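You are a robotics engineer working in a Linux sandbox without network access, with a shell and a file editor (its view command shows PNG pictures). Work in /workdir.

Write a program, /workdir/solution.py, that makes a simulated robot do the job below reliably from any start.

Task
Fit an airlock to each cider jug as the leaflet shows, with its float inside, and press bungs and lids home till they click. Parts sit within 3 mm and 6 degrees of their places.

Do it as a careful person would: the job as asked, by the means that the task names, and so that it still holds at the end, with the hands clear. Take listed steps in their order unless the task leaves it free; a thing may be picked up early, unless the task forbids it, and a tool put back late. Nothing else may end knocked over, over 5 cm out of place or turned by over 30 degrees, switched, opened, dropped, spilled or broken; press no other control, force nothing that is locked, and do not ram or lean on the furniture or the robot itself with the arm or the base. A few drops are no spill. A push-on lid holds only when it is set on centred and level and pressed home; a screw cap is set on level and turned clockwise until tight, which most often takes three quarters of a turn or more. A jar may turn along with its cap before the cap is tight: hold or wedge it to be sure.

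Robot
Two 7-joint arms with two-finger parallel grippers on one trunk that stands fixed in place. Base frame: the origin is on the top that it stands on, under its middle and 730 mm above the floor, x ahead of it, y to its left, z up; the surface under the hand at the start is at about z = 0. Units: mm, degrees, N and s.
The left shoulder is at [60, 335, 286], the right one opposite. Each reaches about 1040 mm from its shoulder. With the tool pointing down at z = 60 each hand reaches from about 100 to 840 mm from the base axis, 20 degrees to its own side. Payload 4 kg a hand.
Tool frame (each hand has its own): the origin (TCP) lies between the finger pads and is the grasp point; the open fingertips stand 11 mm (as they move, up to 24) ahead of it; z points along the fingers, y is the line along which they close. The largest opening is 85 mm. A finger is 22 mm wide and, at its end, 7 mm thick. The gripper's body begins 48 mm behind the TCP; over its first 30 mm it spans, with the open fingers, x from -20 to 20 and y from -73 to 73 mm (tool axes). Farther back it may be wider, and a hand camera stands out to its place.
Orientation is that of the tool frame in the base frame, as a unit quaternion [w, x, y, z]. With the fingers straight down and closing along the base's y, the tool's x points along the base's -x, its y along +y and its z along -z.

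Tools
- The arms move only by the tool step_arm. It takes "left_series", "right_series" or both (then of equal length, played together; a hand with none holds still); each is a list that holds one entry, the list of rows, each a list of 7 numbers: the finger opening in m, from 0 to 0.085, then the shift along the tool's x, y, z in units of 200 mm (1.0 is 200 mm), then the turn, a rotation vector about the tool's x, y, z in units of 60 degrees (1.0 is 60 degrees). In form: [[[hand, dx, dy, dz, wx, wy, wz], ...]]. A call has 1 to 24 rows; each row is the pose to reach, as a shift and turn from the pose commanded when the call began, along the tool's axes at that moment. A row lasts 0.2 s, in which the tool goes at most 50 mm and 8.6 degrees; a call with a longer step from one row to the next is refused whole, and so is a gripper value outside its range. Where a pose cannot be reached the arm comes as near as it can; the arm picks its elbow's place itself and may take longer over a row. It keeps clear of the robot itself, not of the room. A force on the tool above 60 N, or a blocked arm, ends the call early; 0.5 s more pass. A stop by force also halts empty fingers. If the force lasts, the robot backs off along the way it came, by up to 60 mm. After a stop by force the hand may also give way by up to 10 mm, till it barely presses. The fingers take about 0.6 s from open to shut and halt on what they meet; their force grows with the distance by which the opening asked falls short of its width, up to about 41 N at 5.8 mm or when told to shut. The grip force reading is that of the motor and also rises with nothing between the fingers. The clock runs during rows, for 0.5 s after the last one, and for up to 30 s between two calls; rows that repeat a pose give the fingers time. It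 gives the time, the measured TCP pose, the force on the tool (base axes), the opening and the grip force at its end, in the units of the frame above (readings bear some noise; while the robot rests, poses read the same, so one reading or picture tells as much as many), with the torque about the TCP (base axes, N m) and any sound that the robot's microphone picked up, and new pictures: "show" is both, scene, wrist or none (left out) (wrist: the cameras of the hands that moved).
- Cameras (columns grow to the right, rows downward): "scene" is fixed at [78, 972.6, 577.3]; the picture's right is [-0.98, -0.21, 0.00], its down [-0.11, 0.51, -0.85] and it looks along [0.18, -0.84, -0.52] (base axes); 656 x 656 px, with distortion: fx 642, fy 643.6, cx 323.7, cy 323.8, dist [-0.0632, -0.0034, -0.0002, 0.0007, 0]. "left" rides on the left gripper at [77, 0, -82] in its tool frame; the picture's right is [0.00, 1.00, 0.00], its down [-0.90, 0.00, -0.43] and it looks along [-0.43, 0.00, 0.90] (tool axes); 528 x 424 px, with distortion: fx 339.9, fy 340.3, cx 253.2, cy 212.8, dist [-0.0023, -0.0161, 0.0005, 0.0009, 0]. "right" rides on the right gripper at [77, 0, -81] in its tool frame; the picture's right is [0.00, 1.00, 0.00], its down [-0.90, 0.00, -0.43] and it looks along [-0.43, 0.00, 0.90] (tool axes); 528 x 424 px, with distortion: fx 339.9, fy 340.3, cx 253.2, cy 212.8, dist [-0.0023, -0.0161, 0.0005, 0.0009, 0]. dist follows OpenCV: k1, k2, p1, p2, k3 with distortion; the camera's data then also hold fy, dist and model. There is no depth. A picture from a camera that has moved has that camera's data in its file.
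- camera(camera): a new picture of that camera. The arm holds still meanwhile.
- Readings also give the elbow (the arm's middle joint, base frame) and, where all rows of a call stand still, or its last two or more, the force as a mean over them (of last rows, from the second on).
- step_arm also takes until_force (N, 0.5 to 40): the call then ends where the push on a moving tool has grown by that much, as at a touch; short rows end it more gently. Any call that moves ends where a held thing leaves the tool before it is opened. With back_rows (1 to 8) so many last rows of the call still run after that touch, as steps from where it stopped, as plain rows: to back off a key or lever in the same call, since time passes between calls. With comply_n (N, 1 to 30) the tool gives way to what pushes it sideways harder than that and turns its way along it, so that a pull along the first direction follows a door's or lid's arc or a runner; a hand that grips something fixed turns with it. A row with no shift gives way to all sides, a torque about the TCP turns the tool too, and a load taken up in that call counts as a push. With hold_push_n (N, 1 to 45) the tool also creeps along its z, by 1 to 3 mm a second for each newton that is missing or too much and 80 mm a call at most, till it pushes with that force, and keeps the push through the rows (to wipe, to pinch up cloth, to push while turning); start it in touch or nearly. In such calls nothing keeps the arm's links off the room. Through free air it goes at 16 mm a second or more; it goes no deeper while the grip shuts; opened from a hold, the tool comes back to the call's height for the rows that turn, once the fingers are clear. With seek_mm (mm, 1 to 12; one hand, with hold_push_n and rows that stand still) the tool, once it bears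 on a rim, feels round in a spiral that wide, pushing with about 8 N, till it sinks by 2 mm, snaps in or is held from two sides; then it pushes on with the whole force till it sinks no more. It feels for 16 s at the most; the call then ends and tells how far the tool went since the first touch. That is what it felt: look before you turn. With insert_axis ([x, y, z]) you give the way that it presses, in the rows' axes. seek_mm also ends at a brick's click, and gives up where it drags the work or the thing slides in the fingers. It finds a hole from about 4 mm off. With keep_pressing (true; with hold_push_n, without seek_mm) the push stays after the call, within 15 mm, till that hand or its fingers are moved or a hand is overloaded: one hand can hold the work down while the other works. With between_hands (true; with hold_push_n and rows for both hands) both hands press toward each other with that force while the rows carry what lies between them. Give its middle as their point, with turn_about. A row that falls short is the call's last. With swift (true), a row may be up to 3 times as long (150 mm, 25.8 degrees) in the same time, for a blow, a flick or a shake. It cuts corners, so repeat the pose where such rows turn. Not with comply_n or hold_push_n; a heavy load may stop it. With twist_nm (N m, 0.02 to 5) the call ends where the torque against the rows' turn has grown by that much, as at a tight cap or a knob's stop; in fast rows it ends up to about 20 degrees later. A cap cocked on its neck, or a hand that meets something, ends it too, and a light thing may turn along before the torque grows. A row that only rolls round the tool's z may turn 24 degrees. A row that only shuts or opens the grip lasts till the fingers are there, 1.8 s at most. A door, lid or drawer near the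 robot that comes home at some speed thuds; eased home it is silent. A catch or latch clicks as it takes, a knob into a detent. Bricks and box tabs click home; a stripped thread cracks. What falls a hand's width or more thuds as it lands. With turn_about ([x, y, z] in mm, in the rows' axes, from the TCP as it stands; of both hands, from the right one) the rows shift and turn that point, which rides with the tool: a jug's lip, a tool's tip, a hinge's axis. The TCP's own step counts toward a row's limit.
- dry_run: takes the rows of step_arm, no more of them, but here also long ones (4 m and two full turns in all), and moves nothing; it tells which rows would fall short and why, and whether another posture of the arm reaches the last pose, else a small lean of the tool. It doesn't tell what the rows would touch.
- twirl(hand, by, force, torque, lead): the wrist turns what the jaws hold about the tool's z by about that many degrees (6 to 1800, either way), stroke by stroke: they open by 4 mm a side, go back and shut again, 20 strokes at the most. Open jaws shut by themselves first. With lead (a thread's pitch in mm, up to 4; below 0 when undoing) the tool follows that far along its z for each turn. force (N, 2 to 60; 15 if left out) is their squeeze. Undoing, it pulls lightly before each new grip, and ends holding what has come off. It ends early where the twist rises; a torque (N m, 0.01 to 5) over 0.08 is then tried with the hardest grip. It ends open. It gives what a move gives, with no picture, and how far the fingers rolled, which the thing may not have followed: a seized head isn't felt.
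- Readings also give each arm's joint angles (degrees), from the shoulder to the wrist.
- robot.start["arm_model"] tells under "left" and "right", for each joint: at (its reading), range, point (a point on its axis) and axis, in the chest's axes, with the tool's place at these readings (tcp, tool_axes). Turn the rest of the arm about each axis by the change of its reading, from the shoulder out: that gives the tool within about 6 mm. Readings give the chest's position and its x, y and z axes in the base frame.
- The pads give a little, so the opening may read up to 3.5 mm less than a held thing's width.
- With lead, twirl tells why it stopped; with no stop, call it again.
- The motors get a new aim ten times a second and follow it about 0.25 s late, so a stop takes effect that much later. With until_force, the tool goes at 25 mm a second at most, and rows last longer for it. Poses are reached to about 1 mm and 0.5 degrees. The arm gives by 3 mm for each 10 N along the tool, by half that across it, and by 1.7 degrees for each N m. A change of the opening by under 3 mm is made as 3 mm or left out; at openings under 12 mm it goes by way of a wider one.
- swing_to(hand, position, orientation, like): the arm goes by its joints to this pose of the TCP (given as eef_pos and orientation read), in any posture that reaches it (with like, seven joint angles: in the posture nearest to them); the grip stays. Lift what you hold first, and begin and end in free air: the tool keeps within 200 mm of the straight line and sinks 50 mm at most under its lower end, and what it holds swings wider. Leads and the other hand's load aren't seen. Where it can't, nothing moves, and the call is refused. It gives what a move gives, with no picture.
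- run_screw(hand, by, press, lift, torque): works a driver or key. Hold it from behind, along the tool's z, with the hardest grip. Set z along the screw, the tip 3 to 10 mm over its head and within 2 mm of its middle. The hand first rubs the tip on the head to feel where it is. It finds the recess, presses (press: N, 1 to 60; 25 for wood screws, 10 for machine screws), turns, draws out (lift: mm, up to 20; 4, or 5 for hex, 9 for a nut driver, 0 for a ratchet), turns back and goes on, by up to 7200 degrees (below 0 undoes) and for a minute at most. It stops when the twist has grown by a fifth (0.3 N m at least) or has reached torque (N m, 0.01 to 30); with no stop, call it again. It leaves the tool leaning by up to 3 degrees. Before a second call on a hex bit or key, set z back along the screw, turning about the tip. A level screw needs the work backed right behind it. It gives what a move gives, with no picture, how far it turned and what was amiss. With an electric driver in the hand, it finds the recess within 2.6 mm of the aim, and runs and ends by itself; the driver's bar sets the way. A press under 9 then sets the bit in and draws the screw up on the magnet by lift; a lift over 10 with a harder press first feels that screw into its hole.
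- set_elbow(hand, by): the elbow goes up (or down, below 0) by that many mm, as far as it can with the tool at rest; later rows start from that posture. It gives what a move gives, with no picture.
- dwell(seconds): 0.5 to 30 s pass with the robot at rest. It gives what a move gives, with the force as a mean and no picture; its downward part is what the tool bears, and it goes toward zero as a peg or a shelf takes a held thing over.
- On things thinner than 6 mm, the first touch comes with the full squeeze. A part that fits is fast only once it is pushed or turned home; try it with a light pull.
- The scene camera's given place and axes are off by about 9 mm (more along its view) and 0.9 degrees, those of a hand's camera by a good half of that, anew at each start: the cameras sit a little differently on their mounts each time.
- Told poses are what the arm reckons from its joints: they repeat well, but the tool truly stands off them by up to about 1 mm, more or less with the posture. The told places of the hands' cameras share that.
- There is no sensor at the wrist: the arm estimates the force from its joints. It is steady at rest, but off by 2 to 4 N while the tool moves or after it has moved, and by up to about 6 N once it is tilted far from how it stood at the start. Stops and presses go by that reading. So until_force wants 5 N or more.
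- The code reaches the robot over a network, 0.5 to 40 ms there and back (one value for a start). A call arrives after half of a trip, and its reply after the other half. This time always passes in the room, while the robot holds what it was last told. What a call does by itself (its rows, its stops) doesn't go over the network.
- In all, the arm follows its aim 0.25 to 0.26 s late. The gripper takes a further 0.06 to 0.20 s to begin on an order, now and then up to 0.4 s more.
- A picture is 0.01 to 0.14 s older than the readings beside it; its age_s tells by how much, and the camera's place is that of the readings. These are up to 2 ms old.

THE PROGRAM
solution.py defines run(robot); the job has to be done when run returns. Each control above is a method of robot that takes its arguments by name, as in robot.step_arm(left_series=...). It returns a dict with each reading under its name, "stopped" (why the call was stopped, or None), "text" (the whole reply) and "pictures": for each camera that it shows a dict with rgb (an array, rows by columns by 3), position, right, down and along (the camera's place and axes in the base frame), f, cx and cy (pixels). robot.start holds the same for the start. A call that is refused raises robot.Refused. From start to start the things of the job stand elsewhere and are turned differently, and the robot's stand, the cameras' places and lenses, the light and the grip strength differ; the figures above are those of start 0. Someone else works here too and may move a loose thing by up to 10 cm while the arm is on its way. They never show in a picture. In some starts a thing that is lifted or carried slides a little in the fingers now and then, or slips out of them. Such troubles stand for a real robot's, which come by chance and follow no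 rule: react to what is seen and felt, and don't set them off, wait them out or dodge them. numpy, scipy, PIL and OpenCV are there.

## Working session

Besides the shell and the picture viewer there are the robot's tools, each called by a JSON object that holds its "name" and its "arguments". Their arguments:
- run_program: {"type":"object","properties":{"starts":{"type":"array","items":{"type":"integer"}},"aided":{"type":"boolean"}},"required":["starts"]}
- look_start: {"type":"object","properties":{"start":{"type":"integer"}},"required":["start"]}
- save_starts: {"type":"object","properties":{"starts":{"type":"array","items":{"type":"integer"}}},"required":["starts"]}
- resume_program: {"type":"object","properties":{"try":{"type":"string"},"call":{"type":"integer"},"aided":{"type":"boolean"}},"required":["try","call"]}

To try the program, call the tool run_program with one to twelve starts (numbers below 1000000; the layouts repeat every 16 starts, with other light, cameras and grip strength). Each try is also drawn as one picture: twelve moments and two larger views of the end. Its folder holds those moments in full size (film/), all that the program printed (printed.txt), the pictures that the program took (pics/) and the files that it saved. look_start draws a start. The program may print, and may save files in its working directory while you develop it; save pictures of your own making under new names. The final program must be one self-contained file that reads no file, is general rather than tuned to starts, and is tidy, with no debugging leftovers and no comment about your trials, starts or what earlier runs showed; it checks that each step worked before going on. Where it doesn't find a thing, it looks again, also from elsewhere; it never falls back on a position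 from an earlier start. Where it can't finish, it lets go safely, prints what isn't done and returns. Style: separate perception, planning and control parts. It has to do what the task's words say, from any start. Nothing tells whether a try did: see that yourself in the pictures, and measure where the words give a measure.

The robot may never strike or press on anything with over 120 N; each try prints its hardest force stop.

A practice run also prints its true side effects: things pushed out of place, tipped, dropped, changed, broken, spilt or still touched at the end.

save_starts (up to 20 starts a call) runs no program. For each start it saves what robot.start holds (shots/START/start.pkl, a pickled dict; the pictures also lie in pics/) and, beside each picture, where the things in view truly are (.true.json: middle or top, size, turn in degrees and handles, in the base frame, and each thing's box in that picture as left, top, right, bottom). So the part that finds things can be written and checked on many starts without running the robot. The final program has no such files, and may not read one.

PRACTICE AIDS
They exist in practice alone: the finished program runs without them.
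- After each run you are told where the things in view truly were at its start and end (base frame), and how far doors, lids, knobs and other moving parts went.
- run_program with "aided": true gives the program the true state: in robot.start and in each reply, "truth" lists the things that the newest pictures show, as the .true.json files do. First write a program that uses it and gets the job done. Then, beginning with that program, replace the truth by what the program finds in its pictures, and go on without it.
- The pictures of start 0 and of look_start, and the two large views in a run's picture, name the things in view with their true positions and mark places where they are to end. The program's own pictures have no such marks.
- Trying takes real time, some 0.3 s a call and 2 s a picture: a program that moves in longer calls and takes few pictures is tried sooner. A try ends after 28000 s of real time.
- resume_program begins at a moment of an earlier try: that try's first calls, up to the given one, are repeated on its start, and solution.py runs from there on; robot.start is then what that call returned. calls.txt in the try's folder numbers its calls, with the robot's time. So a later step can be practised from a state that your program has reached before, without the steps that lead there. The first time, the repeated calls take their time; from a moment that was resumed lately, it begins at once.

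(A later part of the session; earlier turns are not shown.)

```bash
cd /workdir && cat dev/src/40_planning.py
```

```text
# ======================================================================================
# Planning: the arms' postures, the room that they need, and routes
# ======================================================================================

UPPER_ARM, FOREARM, WRIST = 420.8, 314.4, 309.5
FINGERS_DOWN = np.diag([-1.0, 1, -1])
JOINTS_LEAST = vec(-150, -50, -170, 14, -165, 14, -168)
JOINTS_MOST = vec(150, 110, 170, 143, 165, 114, 168)
EASE_LEAST = vec(40, 15, 10, 25, 40, 16, 20)
EASE_MOST = vec(40, 15, 10, 12, 40, 12, 20)
SWING_MARGIN = 25.0
SWING_HEIGHT = 120.0    # over any loose part, wherever it may have been put


@dataclass(frozen=True, eq=False)
class Posture:
    side: str
    joints: np.ndarray
    elbow: np.ndarray
    tool: Pose

    @classmethod
    def of(cls, side, joints):
        s = SIDES[side]
        upper = Rotation.from_euler("ZYZ", joints[:3] * vec(-s, 1, s), degrees=True).as_matrix()
        fore = upper @ rotation(joints[3] * Y)
        hand = fore @ Rotation.from_euler("ZYZ", joints[4:] * vec(s, 1, s) + vec(0, 0, 180),
                                          degrees=True).as_matrix()
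        elbow = shoulder(side) + UPPER_ARM * upper[:, 2]
        return cls(side, joints, elbow,
                   Pose(elbow + FOREARM * fore[:, 2] + WRIST * hand[:, 2], hand))

    @classmethod
    def reaching(cls, side, tool):
        """The posture with the elbow up that puts the tool there, or None."""
        s, wrist = SIDES[side], tool.p - WRIST * tool.z - shoulder(side)
        cosine = (wrist @ wrist - UPPER_ARM ** 2 - FOREARM ** 2) / (2 * UPPER_ARM * FOREARM)
        if abs(cosine) >= 1:
            return None
        bend, swing = np.arccos(cosine), np.arctan2(wrist[1], wrist[0])
        lean = (np.arctan2(length(wrist[:2]), wrist[2])
                - np.arctan2(FOREARM * np.sin(bend), UPPER_ARM + FOREARM * cosine))
        hand = Rotation.from_euler("ZY", [swing, lean + bend]).as_matrix().T @ tool.R
        joints = np.degrees([-s * swing, lean, 0, bend, s * np.arctan2(hand[1, 2], hand[0, 2]),
                             np.arccos(np.clip(hand[2, 2], -1, 1)),
                             s * np.arctan2(-hand[2, 1], hand[2, 0])])
        if np.any(joints < JOINTS_LEAST) or np.any(joints > JOINTS_MOST):
            return None
        upper = np.sin(lean) * heading(np.degrees(swing)) + np.cos(lean) * Z
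        return cls(side, joints, shoulder(side) + UPPER_ARM * upper, tool)

    @property
    def strain(self):
        """0 with all joints well within their ranges, and 0.5 for each that is at its end."""
        spare = np.minimum((self.joints - JOINTS_LEAST) / EASE_LEAST,
                           (JOINTS_MOST - self.joints) / EASE_MOST)
        return 0.5 * float(np.sum(np.maximum(0, 1 - spare) ** 2))

    @property
    def bones(self):
        """The ends of the upper arm, the forearm and the wrist."""
        wrist = self.tool.p - WRIST * self.tool.z
        return ((self.elbow + 0.6 * (shoulder(self.side) - self.elbow), self.elbow),
                (self.elbow, wrist), (wrist, self.tool.p - 220 * self.tool.z))

    def solids(self, opening):
        limbs = [cylinder(52, (-40, length(b - a) + 40)).placed(Pose(a, axes_along(b - a)))
                 for a, b in self.bones]
        return limbs + [solid.placed(self.tool) for solid in hand_solids(opening)]

    def effort(self, other):
        """What it costs to go from here to another posture."""
        return 0.0012 * float(np.abs(self.joints - other.joints).max())

    def towards(self, other, share):
        return Posture.of(self.side, self.joints + share * (other.joints - self.joints))


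def parked(side):
    s = SIDES[side]
    return Posture.reaching(side, Pose(vec(230, s * 640, 430),
                                       rotation((s * 60 - 180) * Z) @ FINGERS_DOWN))


@cache
def hand_skin(opening):
    """Points all over the hand, and the margin that each one needs."""
    points = np.vstack([solid.skin(6 if solid.half.max() < 20 else 13)
                        for solid in hand_solids(opening)])
    return points, np.interp(points[:, 2] - fingertip(opening), (-110, -38, -12), (4, 2, 0.8))


def poses_along(path, spacing):
    poses = [path[0]]
    for a, b in zip(path, path[1:]):
        n = max(1, int(np.ceil(length(b.p - a.p) / spacing)))
        turn = rotvec_of(b.R @ a.R.T)
        poses += [Pose(a.p + (b.p - a.p) * k / n, rotation(turn * k / n) @ a.R)
                  for k in range(1, n + 1)]
    return poses


class Room:
    """One arm, with the solids that it carries, among the solids that it has to keep clear of."""

    NEAR = 30.0

    def __init__(self, now, things, load=()):
        self.now, self.side, self.things, self.load = now, now.side, list(things), list(load)
        solids = [TABLE, *FIXTURES, *things]
        self.centres, self.turns, self.halves, self.rounded = (
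            np.array(column) for column in zip(*((s.pose.p, s.pose.R, s.half, s.round) for s in solids)))
        self.tops = self.centres[:, 2] + np.sum(np.abs(self.turns[:, 2]) * self.halves, axis=1)
        self.load_skin = np.vstack([np.zeros((0, 3)), *(solid.skin(6) for solid in load)])

    def among(self, more):
        return Room(self.now, self.things + more, self.load)

    def carrying(self, load):
        return Room(self.now, self.things, load)

    def distances(self, points, which=slice(None)):
        local = (points - self.centres[which, None]) @ self.turns[which]
        return solid_distance(local, self.halves[which, None], self.rounded[which, None])

    def gaps(self, posture, opening):
        """For each solid, how much room is left beyond the margins (up to NEAR)."""
        limbs = [a + np.outer(np.arange(n + 1) / n, b - a)
                 for (a, b), n in zip(posture.bones, (4, 6, 2))]
        cores = posture.tool.outer(np.outer((40, -20, -80, -150), Z))
        rough = self.distances(np.vstack([cores, *limbs]))
        gaps = np.minimum(rough[:, len(cores):].min(axis=1) - 62, self.NEAR)
        near = (rough[:, :len(cores)] - vec(62, 85, 110, 115)).min(axis=1) < self.NEAR
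        skin, margins = hand_skin(round(opening))
        fine = self.distances(posture.tool.outer(np.vstack([skin, self.load_skin])), near)
        fine -= np.r_[margins, np.ones(len(self.load_skin))]
        gaps[near] = np.minimum(gaps[near], fine.min(axis=1))
        return gaps

    def crowding(self, path, opening, at=None):
        """How tight it is on straight moves through these tool poses; inf if they can't be made.

        Being close to the floor doesn't count, nor to what is stacked at the place of work.
        """
        postures = [Posture.reaching(self.side, tool) for tool in poses_along(path, 22)]
        if not all(postures) or any(np.abs(a.joints - b.joints).max() > 25
                                    for a, b in zip(postures, postures[1:])):
            return np.inf
        least = np.inf
        for posture in postures:
            least = np.minimum(least, self.gaps(posture, opening))
            if least.min() < 0:
                return np.inf
        counts = self.tops > BOARD_Z + 3
        if at is not None:
            counts &= length(self.centres[:, :2] - at[:2]) > 10
        return (0.8 * float(np.sum(np.maximum(0, 1 - least[counts] / 11) ** 2))
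                + 0.5 * max(posture.strain for posture in postures))

    def is_open(self, posture, opening):
        """Whether the arm is in free air."""
        points = np.vstack([hand_skin(round(opening))[0], self.load_skin])
        return (posture.tool.outer(points)[:, 2].min() > SWING_HEIGHT
                and self.gaps(posture, opening).min() > SWING_MARGIN)

    def can_swing(self, a, b, opening):
        count = int(np.abs(a.joints - b.joints) @ vec(1, 1, 1, 1, 0.5, 0.5, 0.15) / 3) + 2
        order = sorted(np.linspace(0, 1, count + 1)[1:-1], key=lambda share: abs(share - 0.5))
        return all(self.is_open(a.towards(b, share), opening) for share in order)

    def open_above(self, posture, opening):
        """The postures in free air that lie straight above this one, or at it."""
        for rise in (0, 20, 40, 65, 95, 130, 180, 240, 310):
            above = Posture.reaching(self.side, posture.tool.shifted(rise * Z)) if rise else posture
            if above and self.is_open(above, opening):
                yield above
            elif rise and (above is None or self.gaps(above, opening).min() < 0):
                return

    def access(self, tool, opening):
        """0 if the arm can come down to this pose from free air, else inf."""
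        posture = Posture.reaching(self.side, tool)
        return 0.0 if posture and any(self.open_above(posture, opening)) else np.inf

    def route(self, goal, opening):
        """The postures to swing through: the arm rises to the first, and sinks from the last.

        The lowest route is taken; None if there is none.
        """
        ends = sorted(product(self.open_above(self.now, opening), self.open_above(goal, opening)),
                      key=lambda pair: pair[0].tool.p[2] + pair[1].tool.p[2])
        for a, b in ends:
            if self.can_swing(a, b, opening):
                return [a, b]
        for (a, b), swing in product(ends[::3], (0, 35, -35, 70, -70)):
            via = Posture.of(self.side, vec(swing, 5, 0, 85, 0, 80, (a.joints[6] + b.joints[6]) / 2))
            if self.can_swing(a, via, opening) and self.can_swing(via, b, opening):
                return [a, via, b]
        return None


@dataclass(frozen=True, eq=False)
class Choice:
    """A posture for a step, the fingers' opening on the way there, and what speaks against it."""
    cost: float
    posture: Posture
    opening: float

    @property
    def tool(self):
        return self.posture.tool


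def choices(room, tools, opening, cost=lambda tool: 0.0):
    """Those of the tool poses that the arm reaches, with the costs that are quick to tell."""
    postures = filter(None, (Posture.reaching(room.side, tool) for tool in tools))
    return [Choice(cost(p.tool) + 0.5 * p.strain + room.now.effort(p), p, opening)
            for p in postures]


def cheapest(options, *further_costs, indifference=0.08):
    """The best option, if any; the further costs are only worked out where they can matter."""
    best, least = None, np.inf
    for option in sorted(options, key=lambda option: option.cost):
        cost = option.cost
        if cost > least - indifference:
            break
        for further_cost in further_costs:
            cost += further_cost(option) if cost < least else 0
        if cost < least:
            best, least = replace(option, cost=cost), cost
    return best


def cost_of(option):
    return option.cost if option else np.inf


def spun(frame, step=15):
    """The frame at all its turns about its own z."""
    return [frame @ Pose(ZERO, rotation(turn * Z)) for turn in np.arange(0, 360, step)]


# ======================================================================================
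# Planning: where to look from
# ======================================================================================

# For each arm: where the camera stands, the spot of the table that it looks at, and its roll.
SURVEY = {
    "left": (((300, 640, 420), (330, 600), -20), ((470, 600, 500), (400, 580), -120),
             ((480, 470, 420), (360, 480), -210), ((400, 400, 540), (380, 420), -270),
             ((480, 300, 420), (370, 320), -190), ((340, 200, 480), (380, 240), -100),
             ((460, 80, 420), (340, 120), -250)),
    "right": (((300, 220, 440), (330, 200), -30), ((460, 100, 520), (380, 100), -120),
              ((470, -40, 420), (330, -60), -200), ((300, -120, 540), (320, -100), -260),
              ((460, -240, 420), (320, -240), -170), ((360, -400, 500), (300, -370), -90),
              ((420, -560, 420), (290, -480), -250))}
UNSEEN = box((130, 800), (-800, 900), (0, 270))


def station(eye, target, roll):
    """The tool's pose that puts the camera at the eye, looking at the target."""
    return Pose(eye, axes_along(target - eye, heading(roll + 90))) @ CAMERA_MOUNT.inverse()


def survey_postures(side):
    return [Posture.reaching(side, station(vec(*eye), vec(*spot, 0), roll))
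            for eye, spot, roll in SURVEY[side]]


def in_sight(points, tool, solids):
    """Which points the camera would show with the tool at this pose."""
    camera = tool @ CAMERA_MOUNT
    local = camera.inner(points)
    seen = np.all(np.abs(local[:, :2]) < local[:, 2:] * vec(0.68, 0.53), axis=1)
    rays, distance = unit(points - camera.p), length(points - camera.p)
    for solid in solids:
        seen &= solid.entry(camera.p, rays) > distance
    return seen


def plan_looks_around(room, target, distance, tilts, opening, count):
    """Postures that show the target from different sides, in the order to go through them."""
    options = []
    for tilt, yaw in product(tilts, range(0, 360, 30)):
        eye = target + distance * leaning(tilt, yaw)
        if all(solid.entry(eye, unit(target - eye)) > distance - 25 for solid in room.things):
            options += choices(room, [station(eye, target, roll) for roll in range(0, 360, 30)],
                               opening)
    chosen, sights, last = [], [], room.now

    def sight(option):
        return (option.tool @ CAMERA_MOUNT).z

    def cost(option):
        spread = min((angle_between(sight(option), other) for other in sights), default=90)
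        return option.posture.strain + 2 * last.effort(option.posture) - min(spread, 60) / 60

    for _ in range(count):
        best = cheapest([replace(option, cost=cost(option)) for option in options],
                        lambda option: 0 if room.is_open(option.posture, opening) else np.inf)
        if best is None:
            break
        last = best.posture
        chosen.append(last)
        sights.append(sight(best))
    return chosen


def plan_close_looks(room, hover, mouth, opening):
    """Two tool poses near the hover that show the mouth, past the fingers and their load."""
    rim = mouth + ring(17, 0, spacing=7).points
    across = unit(hover.R[:, 1] * vec(1, 1, 0))
    tools = [hover.shifted(a * across + b * np.cross(across, Z) + c * Z)
             for a, b, c in product((-65, -35, 0, 35, 65), (-110, -75, -45, 0, 45, 75, 110),
                                    (0, 35, 70))]

    def sight(tool):
        return (tool @ CAMERA_MOUNT).p - mouth

    def cost(tool):
        hand = [solid.grown(2).placed(tool) for solid in (*finger_solids(opening), *room.load)]
        return (3 * (1 - in_sight(rim, tool, hand).mean()) + length(sight(tool)) / 200
                + angle_between(sight(tool), Z) / 150 + length(tool.p - hover.p) / 500)

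    options = choices(room, tools, opening, cost)
    first = cheapest(options, lambda option: room.crowding([option.tool, hover], opening),
                     lambda option: room.access(option.tool, opening))
    if first is None:
        return []
    second = cheapest([option for option in options
                       if angle_between(sight(option.tool), sight(first.tool)) > 20],
                      lambda option: room.crowding([first.tool, option.tool, hover], opening))
    return [option.tool for option in (first, second) if option]


# ======================================================================================
# Planning: grasps, and how each part gets to its jug
# ======================================================================================

@dataclass(frozen=True)
class Handling:
    """How a kind of part is taken and set in."""
    from_top: tuple     # how far the pads may reach along it, from its top
    from_foot: tuple    # and from its foot
    mouth_z: float      # the height of the opening that it goes into
    finger_z: float     # the lowest that the fingers may go there
    loose: float        # how far above its seat it rests until it is pressed home; 0 if it isn't
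    play: float         # the step in which it is tried to one side when it doesn't go in
    squeeze: float      # how far under its width the fingers are sent


HANDLING = {BUNG: Handling((11.5, 18), (12,), NECK_Z, NECK_Z + 2.0, 1.0, 2.0, 6.5),
            BODY: Handling((28, 40, 52), (26, 56), 165.0, 172.0, 0.0, 2.0, 4.0),
            FLOAT: Handling((11, 16, 22), (13, 19), 223.0, 225.0, 0.0, 2.0, 4.0),
            LID: Handling((10.5,), (10.5,), 223.0, 205.0, 1.0, 0.7, 4.0)}
LEANS = (0, 10, -10, 20, -20, 30, -30, 45, -45, 60, -60, 75, -75, 82, -82, 90, -90)
BACK_OFF = 65.0
HOVER = 25.0
RELEASE_GAP = 10.0


@dataclass(frozen=True, eq=False)
class Grasp:
    cost: float
    tool: Pose      # in the part's frame
    width: float

    @property
    def is_lengthwise(self):
        return abs(self.tool.R[2, 1]) > 0.5

    @property
    def lean(self):
        """The angle to the part's top; below 0 where the camera would hang under the hand."""
        return float(np.degrees(np.arctan2(self.tool.R[2, 0], -self.tool.R[2, 2])))


@cache
def pinches_across(shape, from_top):
    """Grasps across a part, with the hand coming from one end and leaning by up to a right angle."""
    heights = np.arange(0.25, shape.height, 0.5)
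    radii = np.interp(heights, *np.array(shape.profile).T[::-1])
    end = Pose(shape.height * Z) if from_top else Pose(ZERO, rotation(180 * Y))
    reaches = HANDLING[shape].from_top if from_top else HANDLING[shape].from_foot
    found = []
    for (rank, reach), lean in product(enumerate(reaches), LEANS):
        radius = radii[np.abs(heights - end.p[2]) < reach].max()
        tip, turn = fingertip(2 * radius), rotation(lean * Y) @ FINGERS_DOWN
        for depth in (3, 7) if lean else (7,):
            pinch = depth * -turn[2, 2] + PAD_HALF_WIDTH * abs(turn[2, 0]) - reach
            tool = end @ Pose(pinch * Z - (tip - depth) * turn[:, 2], turn)
            axis = tool.inner(np.outer(heights[radii > radius - 0.3], Z))
            contact = 0.5 * np.sum((np.abs(axis[:, 0]) < PAD_HALF_WIDTH - 1.5)
                                   & (axis[:, 2] < tip - 1.5))
            if contact >= 4:
                found.append(Grasp(0.1 * bool(lean) + 0.01 * abs(lean) + 0.15 * rank
                                   + 0.07 * max(0, 8 - contact) + 0.03 * (7 - depth),
                                   tool, 2 * radius))
    return sorted(found, key=lambda grasp: grasp.cost)


@cache
def pinches_of_ends(shape):
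    """Grasps along a part; if it is too long for the hand, along its wide end, past its stem."""
    width, beside = shape.height, -2.0
    if width > WIDE_OPEN - 20:
        width, beside = 2 * shape.solids[0].half[2], shape.solids[1].half[0] + 2.5
    tcp = vec(beside + fingertip(width), 0, shape.height - width / 2)
    return [Grasp(2.0 + abs(aside) / 20, Pose(tcp + aside * Y, axes_along(-X, Y)), width)
            for aside in (0, 5, -5)]


def backed_off(tool):
    return tool.shifted(-BACK_OFF * tool.z)


def lifted(tool, part):
    """Where the tool goes after a grasp: an upright part may stand in a hole."""
    return tool.shifted(BACK_OFF * Z) if part.pose.z[2] > 0.98 else backed_off(tool)


def plan_pick(room, part, grasp, steepest=65):
    """The best of the turns about the part at which this grasp can be made."""
    frame = Pose(part.pose.p, axes_along(part.pose.z, Z if abs(part.pose.z[2]) < 0.99 else X))
    tools = [pose @ grasp.tool for pose in spun(frame, 15 if abs(frame.z[2]) > 0.5 else 7.5)]
    if grasp.is_lengthwise:
        tools += [tool @ Pose(ZERO, rotation(180 * Z)) for tool in tools]
    tools = [tool for tool in tools if angle_between(tool.z, -Z) <= steepest]
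    options = choices(room, tools, grasp.width + 18,
                      lambda tool: 0.8 * (angle_between(tool.z, -Z) / steepest) ** 2)
    options += [replace(option, cost=option.cost + 0.2, opening=grasp.width + 8)
                for option in options]
    around, loaded = room.among(part.solids), room.carrying(held_solids(part.model, grasp))
    return cheapest(
        options,
        lambda o: around.crowding([o.tool, backed_off(o.tool)], o.opening),
        lambda o: 0.3 * room.crowding([o.tool, lifted(o.tool, part)], grasp.width),
        lambda o: around.access(backed_off(o.tool), o.opening),
        lambda o: loaded.access(lifted(o.tool, part), grasp.width))


def held_solids(shape, grasp):
    return Thing(shape, grasp.tool.inverse()).solids


def release_height(shape, grasp):
    """How low the part's foot can be brought in its seat while it is held like this."""
    pads = np.array([(x, 0, fingertip(grasp.width) - back)
                     for x in (-PAD_HALF_WIDTH, PAD_HALF_WIDTH) for back in (0, 20)])
    handling = HANDLING[shape]
    return max(SEAT_Z[shape] + handling.loose,
               handling.finger_z - grasp.tool.outer(pads)[:, 2].min())


def hover_over(release, shape, grasp):
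    """The tool's pose that holds the part a little above the mouth of its seat."""
    return release.shifted((HANDLING[shape].mouth_z + HOVER - release_height(shape, grasp)) * Z)


def plan_place(room, seat, grasp):
    """The best of the turns about a seat at which the part can be let go there."""
    shape = seat.model
    foot_z = release_height(shape, grasp)
    if foot_z > HANDLING[shape].mouth_z - 3 or grasp.is_lengthwise or not -40 < grasp.lean < 100:
        return None
    frame = Pose(vec(*seat.pose.p[:2], foot_z), seat.pose.R)
    options = choices(room, [pose @ grasp.tool for pose in spun(frame)], grasp.width + RELEASE_GAP)
    loaded = room.carrying(held_solids(shape, grasp))
    return cheapest(
        options,
        lambda o: room.crowding([o.tool, o.tool.shifted(BACK_OFF * Z)], o.opening, at=frame.p),
        lambda o: loaded.access(hover_over(o.tool, shape, grasp), grasp.width))


@dataclass(frozen=True, eq=False)
class Errand:
    """A part to fetch: with which arm and grasp, and for which jug."""
    cost: float
    part: Thing
    side: str
    grasp: Grasp
    jug: int


def plan_errand(world, shape, room_for):
    """The next errand and its pick, chosen so that the other parts are left jugs that suit them.

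    A part that can't be set in by the hand that picks it up is taken by its foot or by its
    ends, to be handed over or laid in the open. room_for(side, part) gives an arm's room,
    without that part.
    """
    room = cache(room_for)

    @cache
    def pick(side, part, grasp):
        return plan_pick(room(side, part), part, grasp)

    @cache
    def place(side, jug, grasp):
        return plan_place(room(side, None), world.seated(shape, jug), grasp)

    def pick_cost(errand):
        return cost_of(pick(errand.side, errand.part, errand.grasp))

    def place_cost(errand):
        return cost_of(place(errand.side, errand.jug, errand.grasp))

    def best(part, jug):
        def errands(grasps, extra=0.0):
            return [Errand(grasp.cost + extra, part, side, grasp, jug)
                    for grasp, side in product(grasps, SIDES)]

        roundabout = [*errands([*pinches_across(shape, False), *pinches_of_ends(shape)], 5 + (jug == 0)),
                      *errands(pinches_across(shape, True), 7)]
        return (cheapest(errands(pinches_across(shape, True)), place_cost, pick_cost,
                         indifference=0.15)
                or cheapest(roundabout, pick_cost, indifference=0.15))

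    parts, jugs = world.loose_parts(shape), world.open_jugs(shape)
    table = {pair: best(*pair) for pair in product(parts, jugs)}
    rounds = [[table[pair] for pair in zip(parts, order)] for order in permutations(jugs)]
    easiest = min(rounds, key=lambda errands: sum(min(cost_of(e), 50) for e in errands))
    errand = min(easiest, key=cost_of)
    return errand and (errand, pick(errand.side, errand.part, errand.grasp))


def plan_taking(room, part, seat):
    """How to take a part from the other hand so that it can be set in: the grasp and the pick."""
    for grasp in pinches_across(part.model, True)[:12]:
        pick = plan_pick(room, part, grasp, steepest=120)
        if pick and plan_place(room, seat, grasp):
            return grasp, pick
    return None


def plan_offer(room, held, opening, taker_room, seat):
    """Where to hold a part out so that the other hand can take it by its top."""
    top = held.pose.outer((held.model.height + 10) * Z)
    if clearance(top, hand_solids(opening)) < 8:
        return None
    s = SIDES[room.side]
    frames = [Pose(vec(380, y, 400), axes_along(leaning(tilt, yaw)))
              for y, tilt, yaw in product((0, 120 * s), (90, 50), (-90 * s, -115 * s))]
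    tools = [pose @ held.pose.inverse() for frame in frames for pose in spun(frame, 30)]

    def taking_cost(option):
        taking = plan_taking(taker_room.among(option.posture.solids(opening)),
                             Thing(held.model, option.tool @ held.pose), seat)
        return max(0.0, taking[0].cost + taking[1].cost - 1.5) if taking else np.inf

    return cheapest(choices(room, tools, opening),
                    lambda o: 0 if room.is_open(o.posture, opening) else np.inf,
                    lambda o: room.crowding([o.tool, backed_off(o.tool)], opening), taking_cost)


def plan_press(room, seat):
    """The shut fingertips, straight down on the top of a part in its seat."""
    top = Pose(seat.pose.outer(seat.model.height * Z))
    tips = [Pose(ZERO, rotation(lean * Y) @ FINGERS_DOWN)
            @ Pose(-vec(-np.sign(lean) * PAD_HALF_WIDTH, 0, fingertip(0))) for lean in (0, 8, -8)]
    return cheapest(
        choices(room, [pose @ tip for pose, tip in product(spun(top), tips)], 0.0,
                lambda tool: angle_between(tool.z, -Z) / 8),
        lambda o: room.crowding([o.tool.shifted(2 * Z), o.tool.shifted(40 * Z)], 0.0, at=top.p),
        lambda o: 0 if Posture.reaching(room.side, o.tool.shifted(-15 * Z)) else 2,
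        lambda o: room.access(o.tool.shifted(HOVER * Z), 0.0))


def plan_set_down(room, held, opening):
    """A free spot of the table, with the part just above it and tilted as it will come to rest."""
    def awkwardness(turn):
        tilt = angle_between(turn @ held.pose.z, Z)
        return angle_between(turn[:, 2], -Z) / 120 + min(
            min(abs(tilt - rest) / 15, 2) + rest / 180 for rest in RESTING_TILTS[held.model])

    turns = [FINGERS_DOWN @ rotation(lean * Y) for lean in range(-60, 61, 2)]
    opened = min(opening + RELEASE_GAP, WIDE_OPEN)
    skin = np.vstack([hand_skin(round(opening))[0], room.load_skin])
    spots = np.array([(x, y, 0.0) for x, y in product(range(180, 481, 30), range(-560, 761, 30))
                      if x < 380 or abs(y) < 480])
    free = clearance(spots + 5 * Z, [*FIXTURES, *room.things])
    costs = np.maximum(0, 130 - free) / 40 + length(spots - vec(350, 0, 0)) / 700
    options = []
    for i, turn in product(np.argsort(costs)[:50], (min(turns, key=awkwardness), FINGERS_DOWN)):
        tool = Pose((1.5 - (skin @ turn[2]).min()) * Z, turn)
        options += choices(room, [pose @ tool for pose in spun(Pose(spots[i]), 45)], opened,
                           lambda tool: costs[i] + awkwardness(turn))
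    empty = room.carrying([])
    return cheapest(options, lambda o: empty.crowding([o.tool, backed_off(o.tool)], opened),
                    lambda o: room.access(backed_off(o.tool), opening))


def search_pattern(step):
    """Offsets to try in turn: none, then a ring one step out, then one two steps out."""
    return [ZERO] + [radius * step * heading(yaw) for radius, yaws in (
        (1, (0, 180, 90, 270)), (1.5, (45, 225, 135, 315)), (2.2, (0, 180, 90, 270))) for yaw in yaws]
```

```bash
cd /workdir && cat dev/src/50_control.py dev/src/60_task.py
```

```text
# ======================================================================================
# Control: one arm
# ======================================================================================

MOST_ROWS = 24
ROW_TURN = 7.0
STIFFNESS = 3.3     # N for each mm that the tool is sent into something
HARDEST_PRESS = 52.0


class Setback(Exception):
    """A step that didn't work. Its place, if any, is where things may have changed."""

    def __init__(self, reason, place=None):
        super().__init__(reason)
        self.place = place


class NoWay(Setback):
    """A pose to which no clear way was found."""


class Arm:
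    def __init__(self, robot, side):
        self.robot, self.side = robot, side
        self.mount = CAMERA_MOUNT
        self.aim = WIDE_OPEN    # the opening asked for
        self.held = None        # a part, in the tool's frame
        self.clicks = 0
        self.read(robot.start)

    def read(self, reply):
        w, x, y, z = reply[f"{self.side}_orientation"]
        self.tool = Pose(vec(*reply[f"{self.side}_eef_pos"]),
                         Rotation.from_quat([x, y, z, w]).as_matrix())
        joints = vec(*reply[f"{self.side}_joint angles"])
        self.posture = replace(Posture.of(self.side, joints), tool=self.tool)
        self.force = vec(*reply[f"{self.side}_ft_force"])
        self.opening = min(reply[f"{self.side}_gripper_width"], WIDE_OPEN + 0.5)
        self.grip_force = reply[f"{self.side}_finger_force"]
        self.clicks += any(sound in str(reply.get("heard")) for sound in ("snap", "click"))
        return reply

    @property
    def load(self):
        return self.held.solids if self.held else []

    @property
    def grasp(self):
        return Grasp(0.0, self.held.pose.inverse(), self.aim + HANDLING[self.held.model].squeeze)

    @property
    def solids(self):
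        return self.posture.solids(self.opening) + [s.placed(self.tool) for s in self.load]

    def play(self, shift=ZERO, turn=ZERO, rows=1, **options):
        """One call: a shift and a turn, given in the base's axes, spread over so many rows."""
        whole = np.r_[shift @ self.tool.R / 200, turn @ self.tool.R / 60]
        series = [[float(v) for v in (self.aim / 1000, *whole * k / rows)] for k in range(1, rows + 1)]
        try:
            return self.read(self.robot.step_arm(**{f"{self.side}_series": [series]}, **options))
        except self.robot.Refused as refusal:
            raise Setback(f"a move was refused: {refusal}") from refusal

    def move(self, goal, pace=25.0, touch=None):
        """Go straight to a pose, by so many mm a row. True if a touch of this force ended it."""
        options = {"until_force": touch} if touch else {}
        while True:
            shift, turn = goal.p - self.tool.p, rotvec_of(goal.R @ self.tool.R.T)
            rows = max(1, int(np.ceil(max(length(shift) / pace, length(turn) / ROW_TURN))))
            share = min(1.0, MOST_ROWS / rows)
            aim = self.tool.p + share * shift
            stopped = self.play(share * shift, share * turn, min(rows, MOST_ROWS), **options)["stopped"]
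            if stopped and touch and "force" in stopped:
                return True
            if stopped or length(self.tool.p - aim) > 6:
                raise Setback(f"the {self.side} arm didn't get there: {stopped}", self.tool.p)
            if share == 1:
                return False

    def approach(self, goal, touch=9.0):
        """Go to a pose with care; the last bit takes out the error of the way there."""
        before = goal.shifted(7 * unit(self.tool.p - goal.p))
        return self.move(before, 5, touch) or self.move(goal, 2, touch)

    def swing(self, goal):
        """Go by the joints, in legs short enough that the arm keeps to the planned way."""
        start = self.posture
        legs = int(np.max(np.abs(goal.joints - start.joints) / vec(*[50] * 6, 130))) + 1
        for leg in range(1, legs + 1):
            posture = start.towards(goal, leg / legs) if leg < legs else goal
            x, y, z, w = Rotation.from_matrix(posture.tool.R).as_quat().tolist()
            try:
                reply = self.read(self.robot.swing_to(
                    hand=self.side, position=posture.tool.p.tolist(), orientation=[w, x, y, z],
                    like=posture.joints.tolist()))
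            except self.robot.Refused:
                self.move(posture.tool)
                continue
            if reply["stopped"]:
                raise Setback(f"the {self.side} arm was stopped: {reply['stopped']}", self.tool.p)

    def set_opening(self, opening):
        opening = float(np.clip(opening, 0, WIDE_OPEN))
        if abs(opening - self.aim) > 1:
            self.aim = opening
            self.play(rows=2)

    def take(self, shape, grasp):
        self.set_opening(grasp.width - HANDLING[shape].squeeze)
        self.held = Thing(shape, grasp.tool.inverse())

    def let_go(self):
        self.set_opening(self.grasp.width + RELEASE_GAP)
        self.held = None

    def look(self):
        picture = self.play(show="wrist")["pictures"][self.side]
        return View(picture, self.tool.p, self.opening, self.mount, self.load)

    def press(self, top):
        """Push down from this pose, harder and harder, until a click. True if there was one."""
        clicks, rest = self.clicks, self.force[2]
        if not self.move(top.shifted(-4 * Z), 1.2, touch=6):
            raise Setback("there was nothing to press", top.p)
        for _ in range(12):
            missing = HARDEST_PRESS - (self.force[2] - rest)
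            if self.clicks > clicks or missing < 3 or self.tool.p[2] < top.p[2] - 6:
                break
            if self.play(-min(2.2, missing / STIFFNESS) * Z, rows=3)["stopped"]:
                break
        self.play((HOVER + max(0.0, self.force[2] - rest) / STIFFNESS) * Z, rows=8)
        return self.clicks > clicks


# ======================================================================================
# Control: both arms at work
# ======================================================================================

class Worker:
    """The skills that the job is made of. Each checks its result, or raises a Setback."""

    def __init__(self, robot):
        self.arms = {side: Arm(robot, side) for side in SIDES}
        self.world = World()
        self.unpressed = []     # (shape, jug)
        self.bound_for = None   # the jug that the part in hand is for

    @property
    def holder(self):
        return next((arm for arm in self.arms.values() if arm.held), None)

    def room(self, side, but=None):
        """An arm's room, once the other arm is out of the way (unless that holds something)."""
        other = self.arms[OTHER[side]]
        return self.room_among(self.arms[side], but, other.solids if other.held
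                               else parked(other.side).solids(WIDE_OPEN))

    def room_among(self, arm, but, solids):
        unseen = [] if self.world.is_known else [UNSEEN]
        return Room(arm.posture, self.world.solids(but) + unseen + solids, arm.load)

    def go(self, arm, tool):
        other = self.arms[OTHER[arm.side]]
        if not other.held:
            self.park(other)
        self.travel(arm, tool)

    def park(self, arm):
        if length(arm.tool.p - parked(arm.side).tool.p) > 10:
            self.travel(arm, parked(arm.side).tool)

    def travel(self, arm, tool):
        """Straight there if that is near and clear; else up, over and down."""
        goal = Posture.reaching(arm.side, tool)
        for _ in range(3 if goal else 0):
            room = self.room_among(arm, None, self.arms[OTHER[arm.side]].solids)
            if (length(tool.p - arm.tool.p) < 130 and np.abs(goal.joints - arm.posture.joints).max() < 30
                    and room.crowding([arm.tool, tool], arm.opening) < 0.4):
                arm.move(tool)
                return
            route = room.route(goal, arm.opening)
            if route:
                if route[0] is not arm.posture:
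                    arm.move(route[0].tool)
                for posture in route[1:]:
                    arm.swing(posture)
                if route[-1] is not goal:
                    arm.move(tool)
                return
            arm.move(arm.tool.shifted(40 * (Z - arm.tool.z) / 2), touch=12)
        raise NoWay(f"the {arm.side} arm has no way to {tool.p.round()}")

    def views_from(self, arm, postures):
        views = []
        for posture in postures:
            with suppress(NoWay):
                self.go(arm, posture.tool)
                views.append(arm.look())
        return views

    def survey(self):
        """Look over the whole table with both hands, and learn how their cameras sit."""
        everything = []
        for arm in reversed(self.arms.values()):
            views = self.views_from(arm, survey_postures(arm.side))
            arm.mount = calibrate(views)
            for view in views:
                view.mount = arm.mount
            everything += views
        self.world.update(everything)

    def look_at(self, point, distance, tilts, count):
        """Views of a point from several sides, by the hand that can take them best."""
        arms = [self.holder] if self.holder else self.arms.values()
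        plans = {arm: plan_looks_around(self.room(arm.side), point, distance, tilts, arm.opening,
                                        count) for arm in arms}
        arm = max(plans, key=lambda arm: (len(plans[arm]), -length(arm.tool.p - point)))
        return self.views_from(arm, plans[arm])

    def look_around(self, place, close=False):
        """Take in what is now at a place of the table."""
        distance, tilts, half = (240, (25, 50), 110) if close else (380, (0, 20, 35), 240)
        height = floor_height(place, solids_of(self.world.props.values())) + 20
        views = self.look_at(vec(*place[:2], height), distance, tilts, 4)
        if len(views) >= 2:
            self.world.update(views, place[0] + vec(-half, half), place[1] + vec(-half, half))
        for part in self.world.loose:
            part.inspected |= bool(close and length((part.middle - place)[:2]) < 40)

    def is_seated(self, shape, jug):
        """Look into a seat; a float shows only from nearly straight above."""
        top = self.world.seated(shape, jug).pose.outer(shape.height * Z)
        views = self.look_at(top, 190, (10,) if shape is FLOAT else (15, 30), 2)
        return bool(views and self.world.find_seated(shape, jug, views))

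    def check_hold(self, arm, views):
        """Measure how the part lies in the fingers."""
        name = arm.held.model.name
        if arm.grip_force < 6:
            arm.let_go()
            raise Setback(f"the {name} isn't in the hand", arm.tool.p)
        seen = find_in_hand(arm.held, views)
        if seen is None:
            self.set_down(arm)
            raise Setback(f"the {name} lay askew in the hand", arm.tool.p)
        arm.held = seen

    def grip(self, arm, part, grasp, pick, slack):
        """Go to a part, look once more at how it lies, and close the fingers on it."""
        arm.set_opening(pick.opening)
        self.go(arm, backed_off(pick.tool))
        seen = refit(part, [arm.look()], slack, self.room(arm.side, but=part).things)
        if seen is None:
            raise Setback(f"the {part.model.name} isn't where it was", part.middle)
        tool = pick.tool.turned(turn_onto(part.pose.z, seen.pose.z), part.middle)
        tool = tool.shifted(seen.middle - part.middle)
        if arm.approach(tool) and length(arm.tool.p - tool.p) > 2.5:
            arm.move(backed_off(tool), 10)
            raise Setback(f"the hand met something on its way to the {part.model.name}", part.middle)
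        arm.take(part.model, grasp)

    def fetch(self, shape):
        plan = plan_errand(self.world, shape, self.room)
        if plan is None:
            raise Setback(f"no {shape.name} can be taken", self.world.loose_parts(shape)[0].middle)
        errand, pick = plan
        arm, part = self.arms[errand.side], errand.part
        tilt = 0.0 if abs(part.pose.z[2]) > 0.999 else 1.5
        self.grip(arm, part, errand.grasp, pick, (2.5, 2.5, 0.3, tilt, tilt, 3))
        self.world.loose.remove(part)
        self.bound_for = errand.jug
        arm.move(lifted(arm.tool, part), 8)
        self.check_hold(arm, [arm.look()])

    def deliver(self, arm):
        """Set the held part in; where the grasp doesn't allow it, arrange for another one."""
        shape, room = arm.held.model, self.room(arm.side).carrying([])
        jugs = sorted(self.world.open_jugs(shape), key=lambda jug: jug != self.bound_for)
        for jug in jugs:
            place = plan_place(room, self.world.seated(shape, jug), arm.grasp)
            if place:
                self.set_in(arm, jug, place.tool)
                return
        taker, seat = self.arms[OTHER[arm.side]], self.world.seated(shape, jugs[0])
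        offer = plan_offer(room.carrying(arm.load), arm.held, arm.opening,
                           self.room_among(taker, None, []), seat)
        if offer:
            self.hand_over(arm, offer.tool, taker, seat)
        else:
            self.set_down(arm)

    def hand_over(self, giver, offer, taker, seat):
        self.go(giver, offer)
        self.check_hold(giver, [giver.look()])
        part = Thing(giver.held.model, giver.tool @ giver.held.pose)
        taking = plan_taking(self.room_among(taker, None, giver.posture.solids(giver.opening)),
                             part, seat)
        if taking is None:
            self.set_down(giver)
            return
        self.grip(taker, part, *taking, (2, 2, 2, 1.5, 1.5, 1.5))
        if taker.grip_force < 6:
            taker.let_go()
            taker.move(backed_off(taker.tool), 10)
            raise Setback("the other hand didn't get hold of the part")
        giver.let_go()
        giver.move(backed_off(giver.tool), 8)
        self.check_hold(taker, [taker.look()])

    def set_down(self, arm):
        """Lay the held part on a free spot of the table."""
        spot = plan_set_down(self.room(arm.side), arm.held, arm.opening)
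        if spot is None:
            raise Setback("there is no free spot on the table")
        self.go(arm, backed_off(spot.tool))
        arm.approach(spot.tool)
        part = Thing(arm.held.model, arm.tool @ arm.held.pose)
        arm.let_go()
        arm.move(backed_off(arm.tool), 10)
        self.world.loose.append(part)

    def close_looks(self, arm, hover, point, count):
        tools = plan_close_looks(self.room(arm.side), hover, point, arm.opening)[:count]
        views = []
        for tool in tools or [hover]:
            if views:
                arm.move(tool)
            else:
                self.go(arm, tool)
            views.append(arm.look())
        return views

    def set_in(self, arm, jug, release):
        shape = arm.held.model
        handling, nominal = HANDLING[shape], self.world.seated(shape, jug).pose.p
        mouth = vec(*nominal[:2], handling.mouth_z)
        views = self.close_looks(arm, hover_over(release, shape, arm.grasp), mouth, 2)
        self.check_hold(arm, views)
        seat = self.world.find_seat(shape, jug, views)
        if seat is None:
            raise Setback("the jug isn't where it was", nominal)
        clicks = arm.clicks
        self.lower(arm, release, seat)
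        arm.let_go()
        arm.move(arm.tool.shifted(BACK_OFF * Z), 8)
        if not self.is_seated(shape, jug):
            raise Setback(f"the {shape.name} isn't in its seat", nominal)
        self.note_fitted(shape, jug, clicked=arm.clicks > clicks)

    def note_fitted(self, shape, jug, clicked=False):
        self.world.fitted.append((shape, jug))
        if HANDLING[shape].loose and not clicked:
            self.unpressed.append((shape, jug))

    def lower(self, arm, release, seat):
        """Bring the held part down into its seat, trying to the sides where it lands on a rim."""
        shape = arm.held.model
        handling = HANDLING[shape]
        upright = turn_onto((release @ arm.held.pose).z, Z) @ release.R
        home = Pose(seat - upright @ arm.held.pose.p, upright)
        mouth = handling.mouth_z - SEAT_Z[shape]
        deepest = release_height(shape, arm.grasp) - SEAT_Z[shape]
        aim = deepest - 1.5 * (deepest <= handling.loose)
        arm.move(home.shifted((mouth + HOVER) * Z))
        for offset in search_pattern(handling.play):
            if arm.approach(home.shifted(offset + (mouth + 3) * Z)):
                break
            arm.move(home.shifted(offset + aim * Z), 0.6 if shape is LID else 1.5, touch=6)
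            height = arm.tool.p[2] - home.p[2]
            if deepest + 2 < height < mouth - 4 and shape is not FLOAT:
                arm.move(home.shifted(offset + aim * Z), 1.5, touch=16)
                height = arm.tool.p[2] - home.p[2]
            if height < deepest + 2.5:
                return
            arm.move(home.shifted(offset + (mouth + 10) * Z), 5)
        arm.move(home.shifted((mouth + HOVER) * Z), 8)
        raise Setback(f"the {shape.name} didn't go in")

    def press_home(self, shape, jug):
        seat = self.world.seated(shape, jug)
        press = min((plan_press(self.room(side), seat) for side in SIDES), key=cost_of)
        if press is None:
            raise Setback(f"no hand can press the {shape.name}")
        arm = self.arms[press.posture.side]
        arm.set_opening(0)
        self.go(arm, press.tool.shifted(HOVER * Z))
        arm.move(press.tool.shifted(6 * Z), 5, touch=9)
        if not arm.press(press.tool):
            raise Setback(f"the {shape.name} didn't click", seat.pose.p)
        self.unpressed.remove((shape, jug))
# ======================================================================================
# The task
# ======================================================================================

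SEARCH_SPOTS = [vec(x, y, 0) for y in range(-500, 751, 250) for x in (200, 450)]
MOST_STEPS = 30
MOST_SETBACKS = 10


def search(worker, is_found, near):
    """Look over the table spot by spot, the nearest first, till what is missing is found."""
    for spot in sorted(SEARCH_SPOTS, key=lambda spot: length((spot - near)[:2])):
        if is_found():
            break
        worker.look_around(spot)
    return is_found()


def advance(worker, shape, last_seen):
    """Take the next step towards giving each jug a part of this shape. False if there is none."""
    world = worker.world
    unclear = [part for part in world.loose_parts(shape)
               if part.pose.z[2] < 0.98 and not part.inspected]
    if worker.holder:
        worker.deliver(worker.holder)
    elif worker.unpressed:
        worker.press_home(*worker.unpressed[0])
    elif unclear:
        worker.look_around(unclear[0].middle, close=True)
    elif world.loose_parts(shape):
        worker.fetch(shape)
    else:
        return search(worker, lambda: bool(world.loose_parts(shape)), last_seen)
    return True


def recover(worker, shape, place):
    """After a setback: find out what the hands hold, and what is now at its place."""
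    world = worker.world
    for arm in worker.arms.values():
        arm.play()
        if arm.held and arm.grip_force < 6:
            arm.let_go()
    if place is not None:
        for jug in world.open_jugs(shape):
            near = length((world.seated(shape, jug).pose.p - place)[:2]) < 50
            if near and not worker.holder and worker.is_seated(shape, jug):
                worker.note_fitted(shape, jug)
                return
        worker.look_around(place)


def fit_all(worker, shape):
    """One step of the leaflet: a part of this shape for each jug. True if that was done."""
    world, trouble, setbacks = worker.world, None, 0
    last_seen = world.props["carrier"].pose.p
    for _ in range(MOST_STEPS):
        if not world.open_jugs(shape) and not worker.unpressed:
            return True
        try:
            if trouble:
                place, trouble = trouble.place, None
                recover(worker, shape, place)
            elif not advance(worker, shape, last_seen):
                print(f"No further {shape.name} was found.")
                return False
        except Setback as setback:
            print(f"Setback: {setback}.")
            trouble, setbacks = setback, setbacks + 1
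            last_seen = last_seen if setback.place is None else setback.place
            if setbacks > MOST_SETBACKS:
                return False
    return False


def stand_clear(worker):
    """Lay down what a hand still holds, and take both arms out of the way."""
    for arm in sorted(worker.arms.values(), key=lambda arm: arm.held is None):
        try:
            if arm.held:
                worker.set_down(arm)
            worker.park(arm)
        except Setback as setback:
            print(f"The {arm.side} arm stays where it is: {setback}.")


def report(worker):
    missing = [f"{len(worker.world.open_jugs(shape))} x {shape.name}" for shape in ORDER
               if worker.world.open_jugs(shape)]
    missing += [f"the click of a {shape.name}" for shape, _ in worker.unpressed]
    print(f"Not done: {', '.join(missing)}." if missing else "All three airlocks are fitted.")


def run(robot):
    worker = Worker(robot)
    world = worker.world
    try:
        worker.survey()
        if search(worker, lambda: world.is_known, vec(350, 200, 0)):
            for shape in ORDER:
                if not fit_all(worker, shape):
                    break
    except Setback as setback:
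        print(f"Setback: {setback}.")
    stand_clear(worker)
    report(worker)
```

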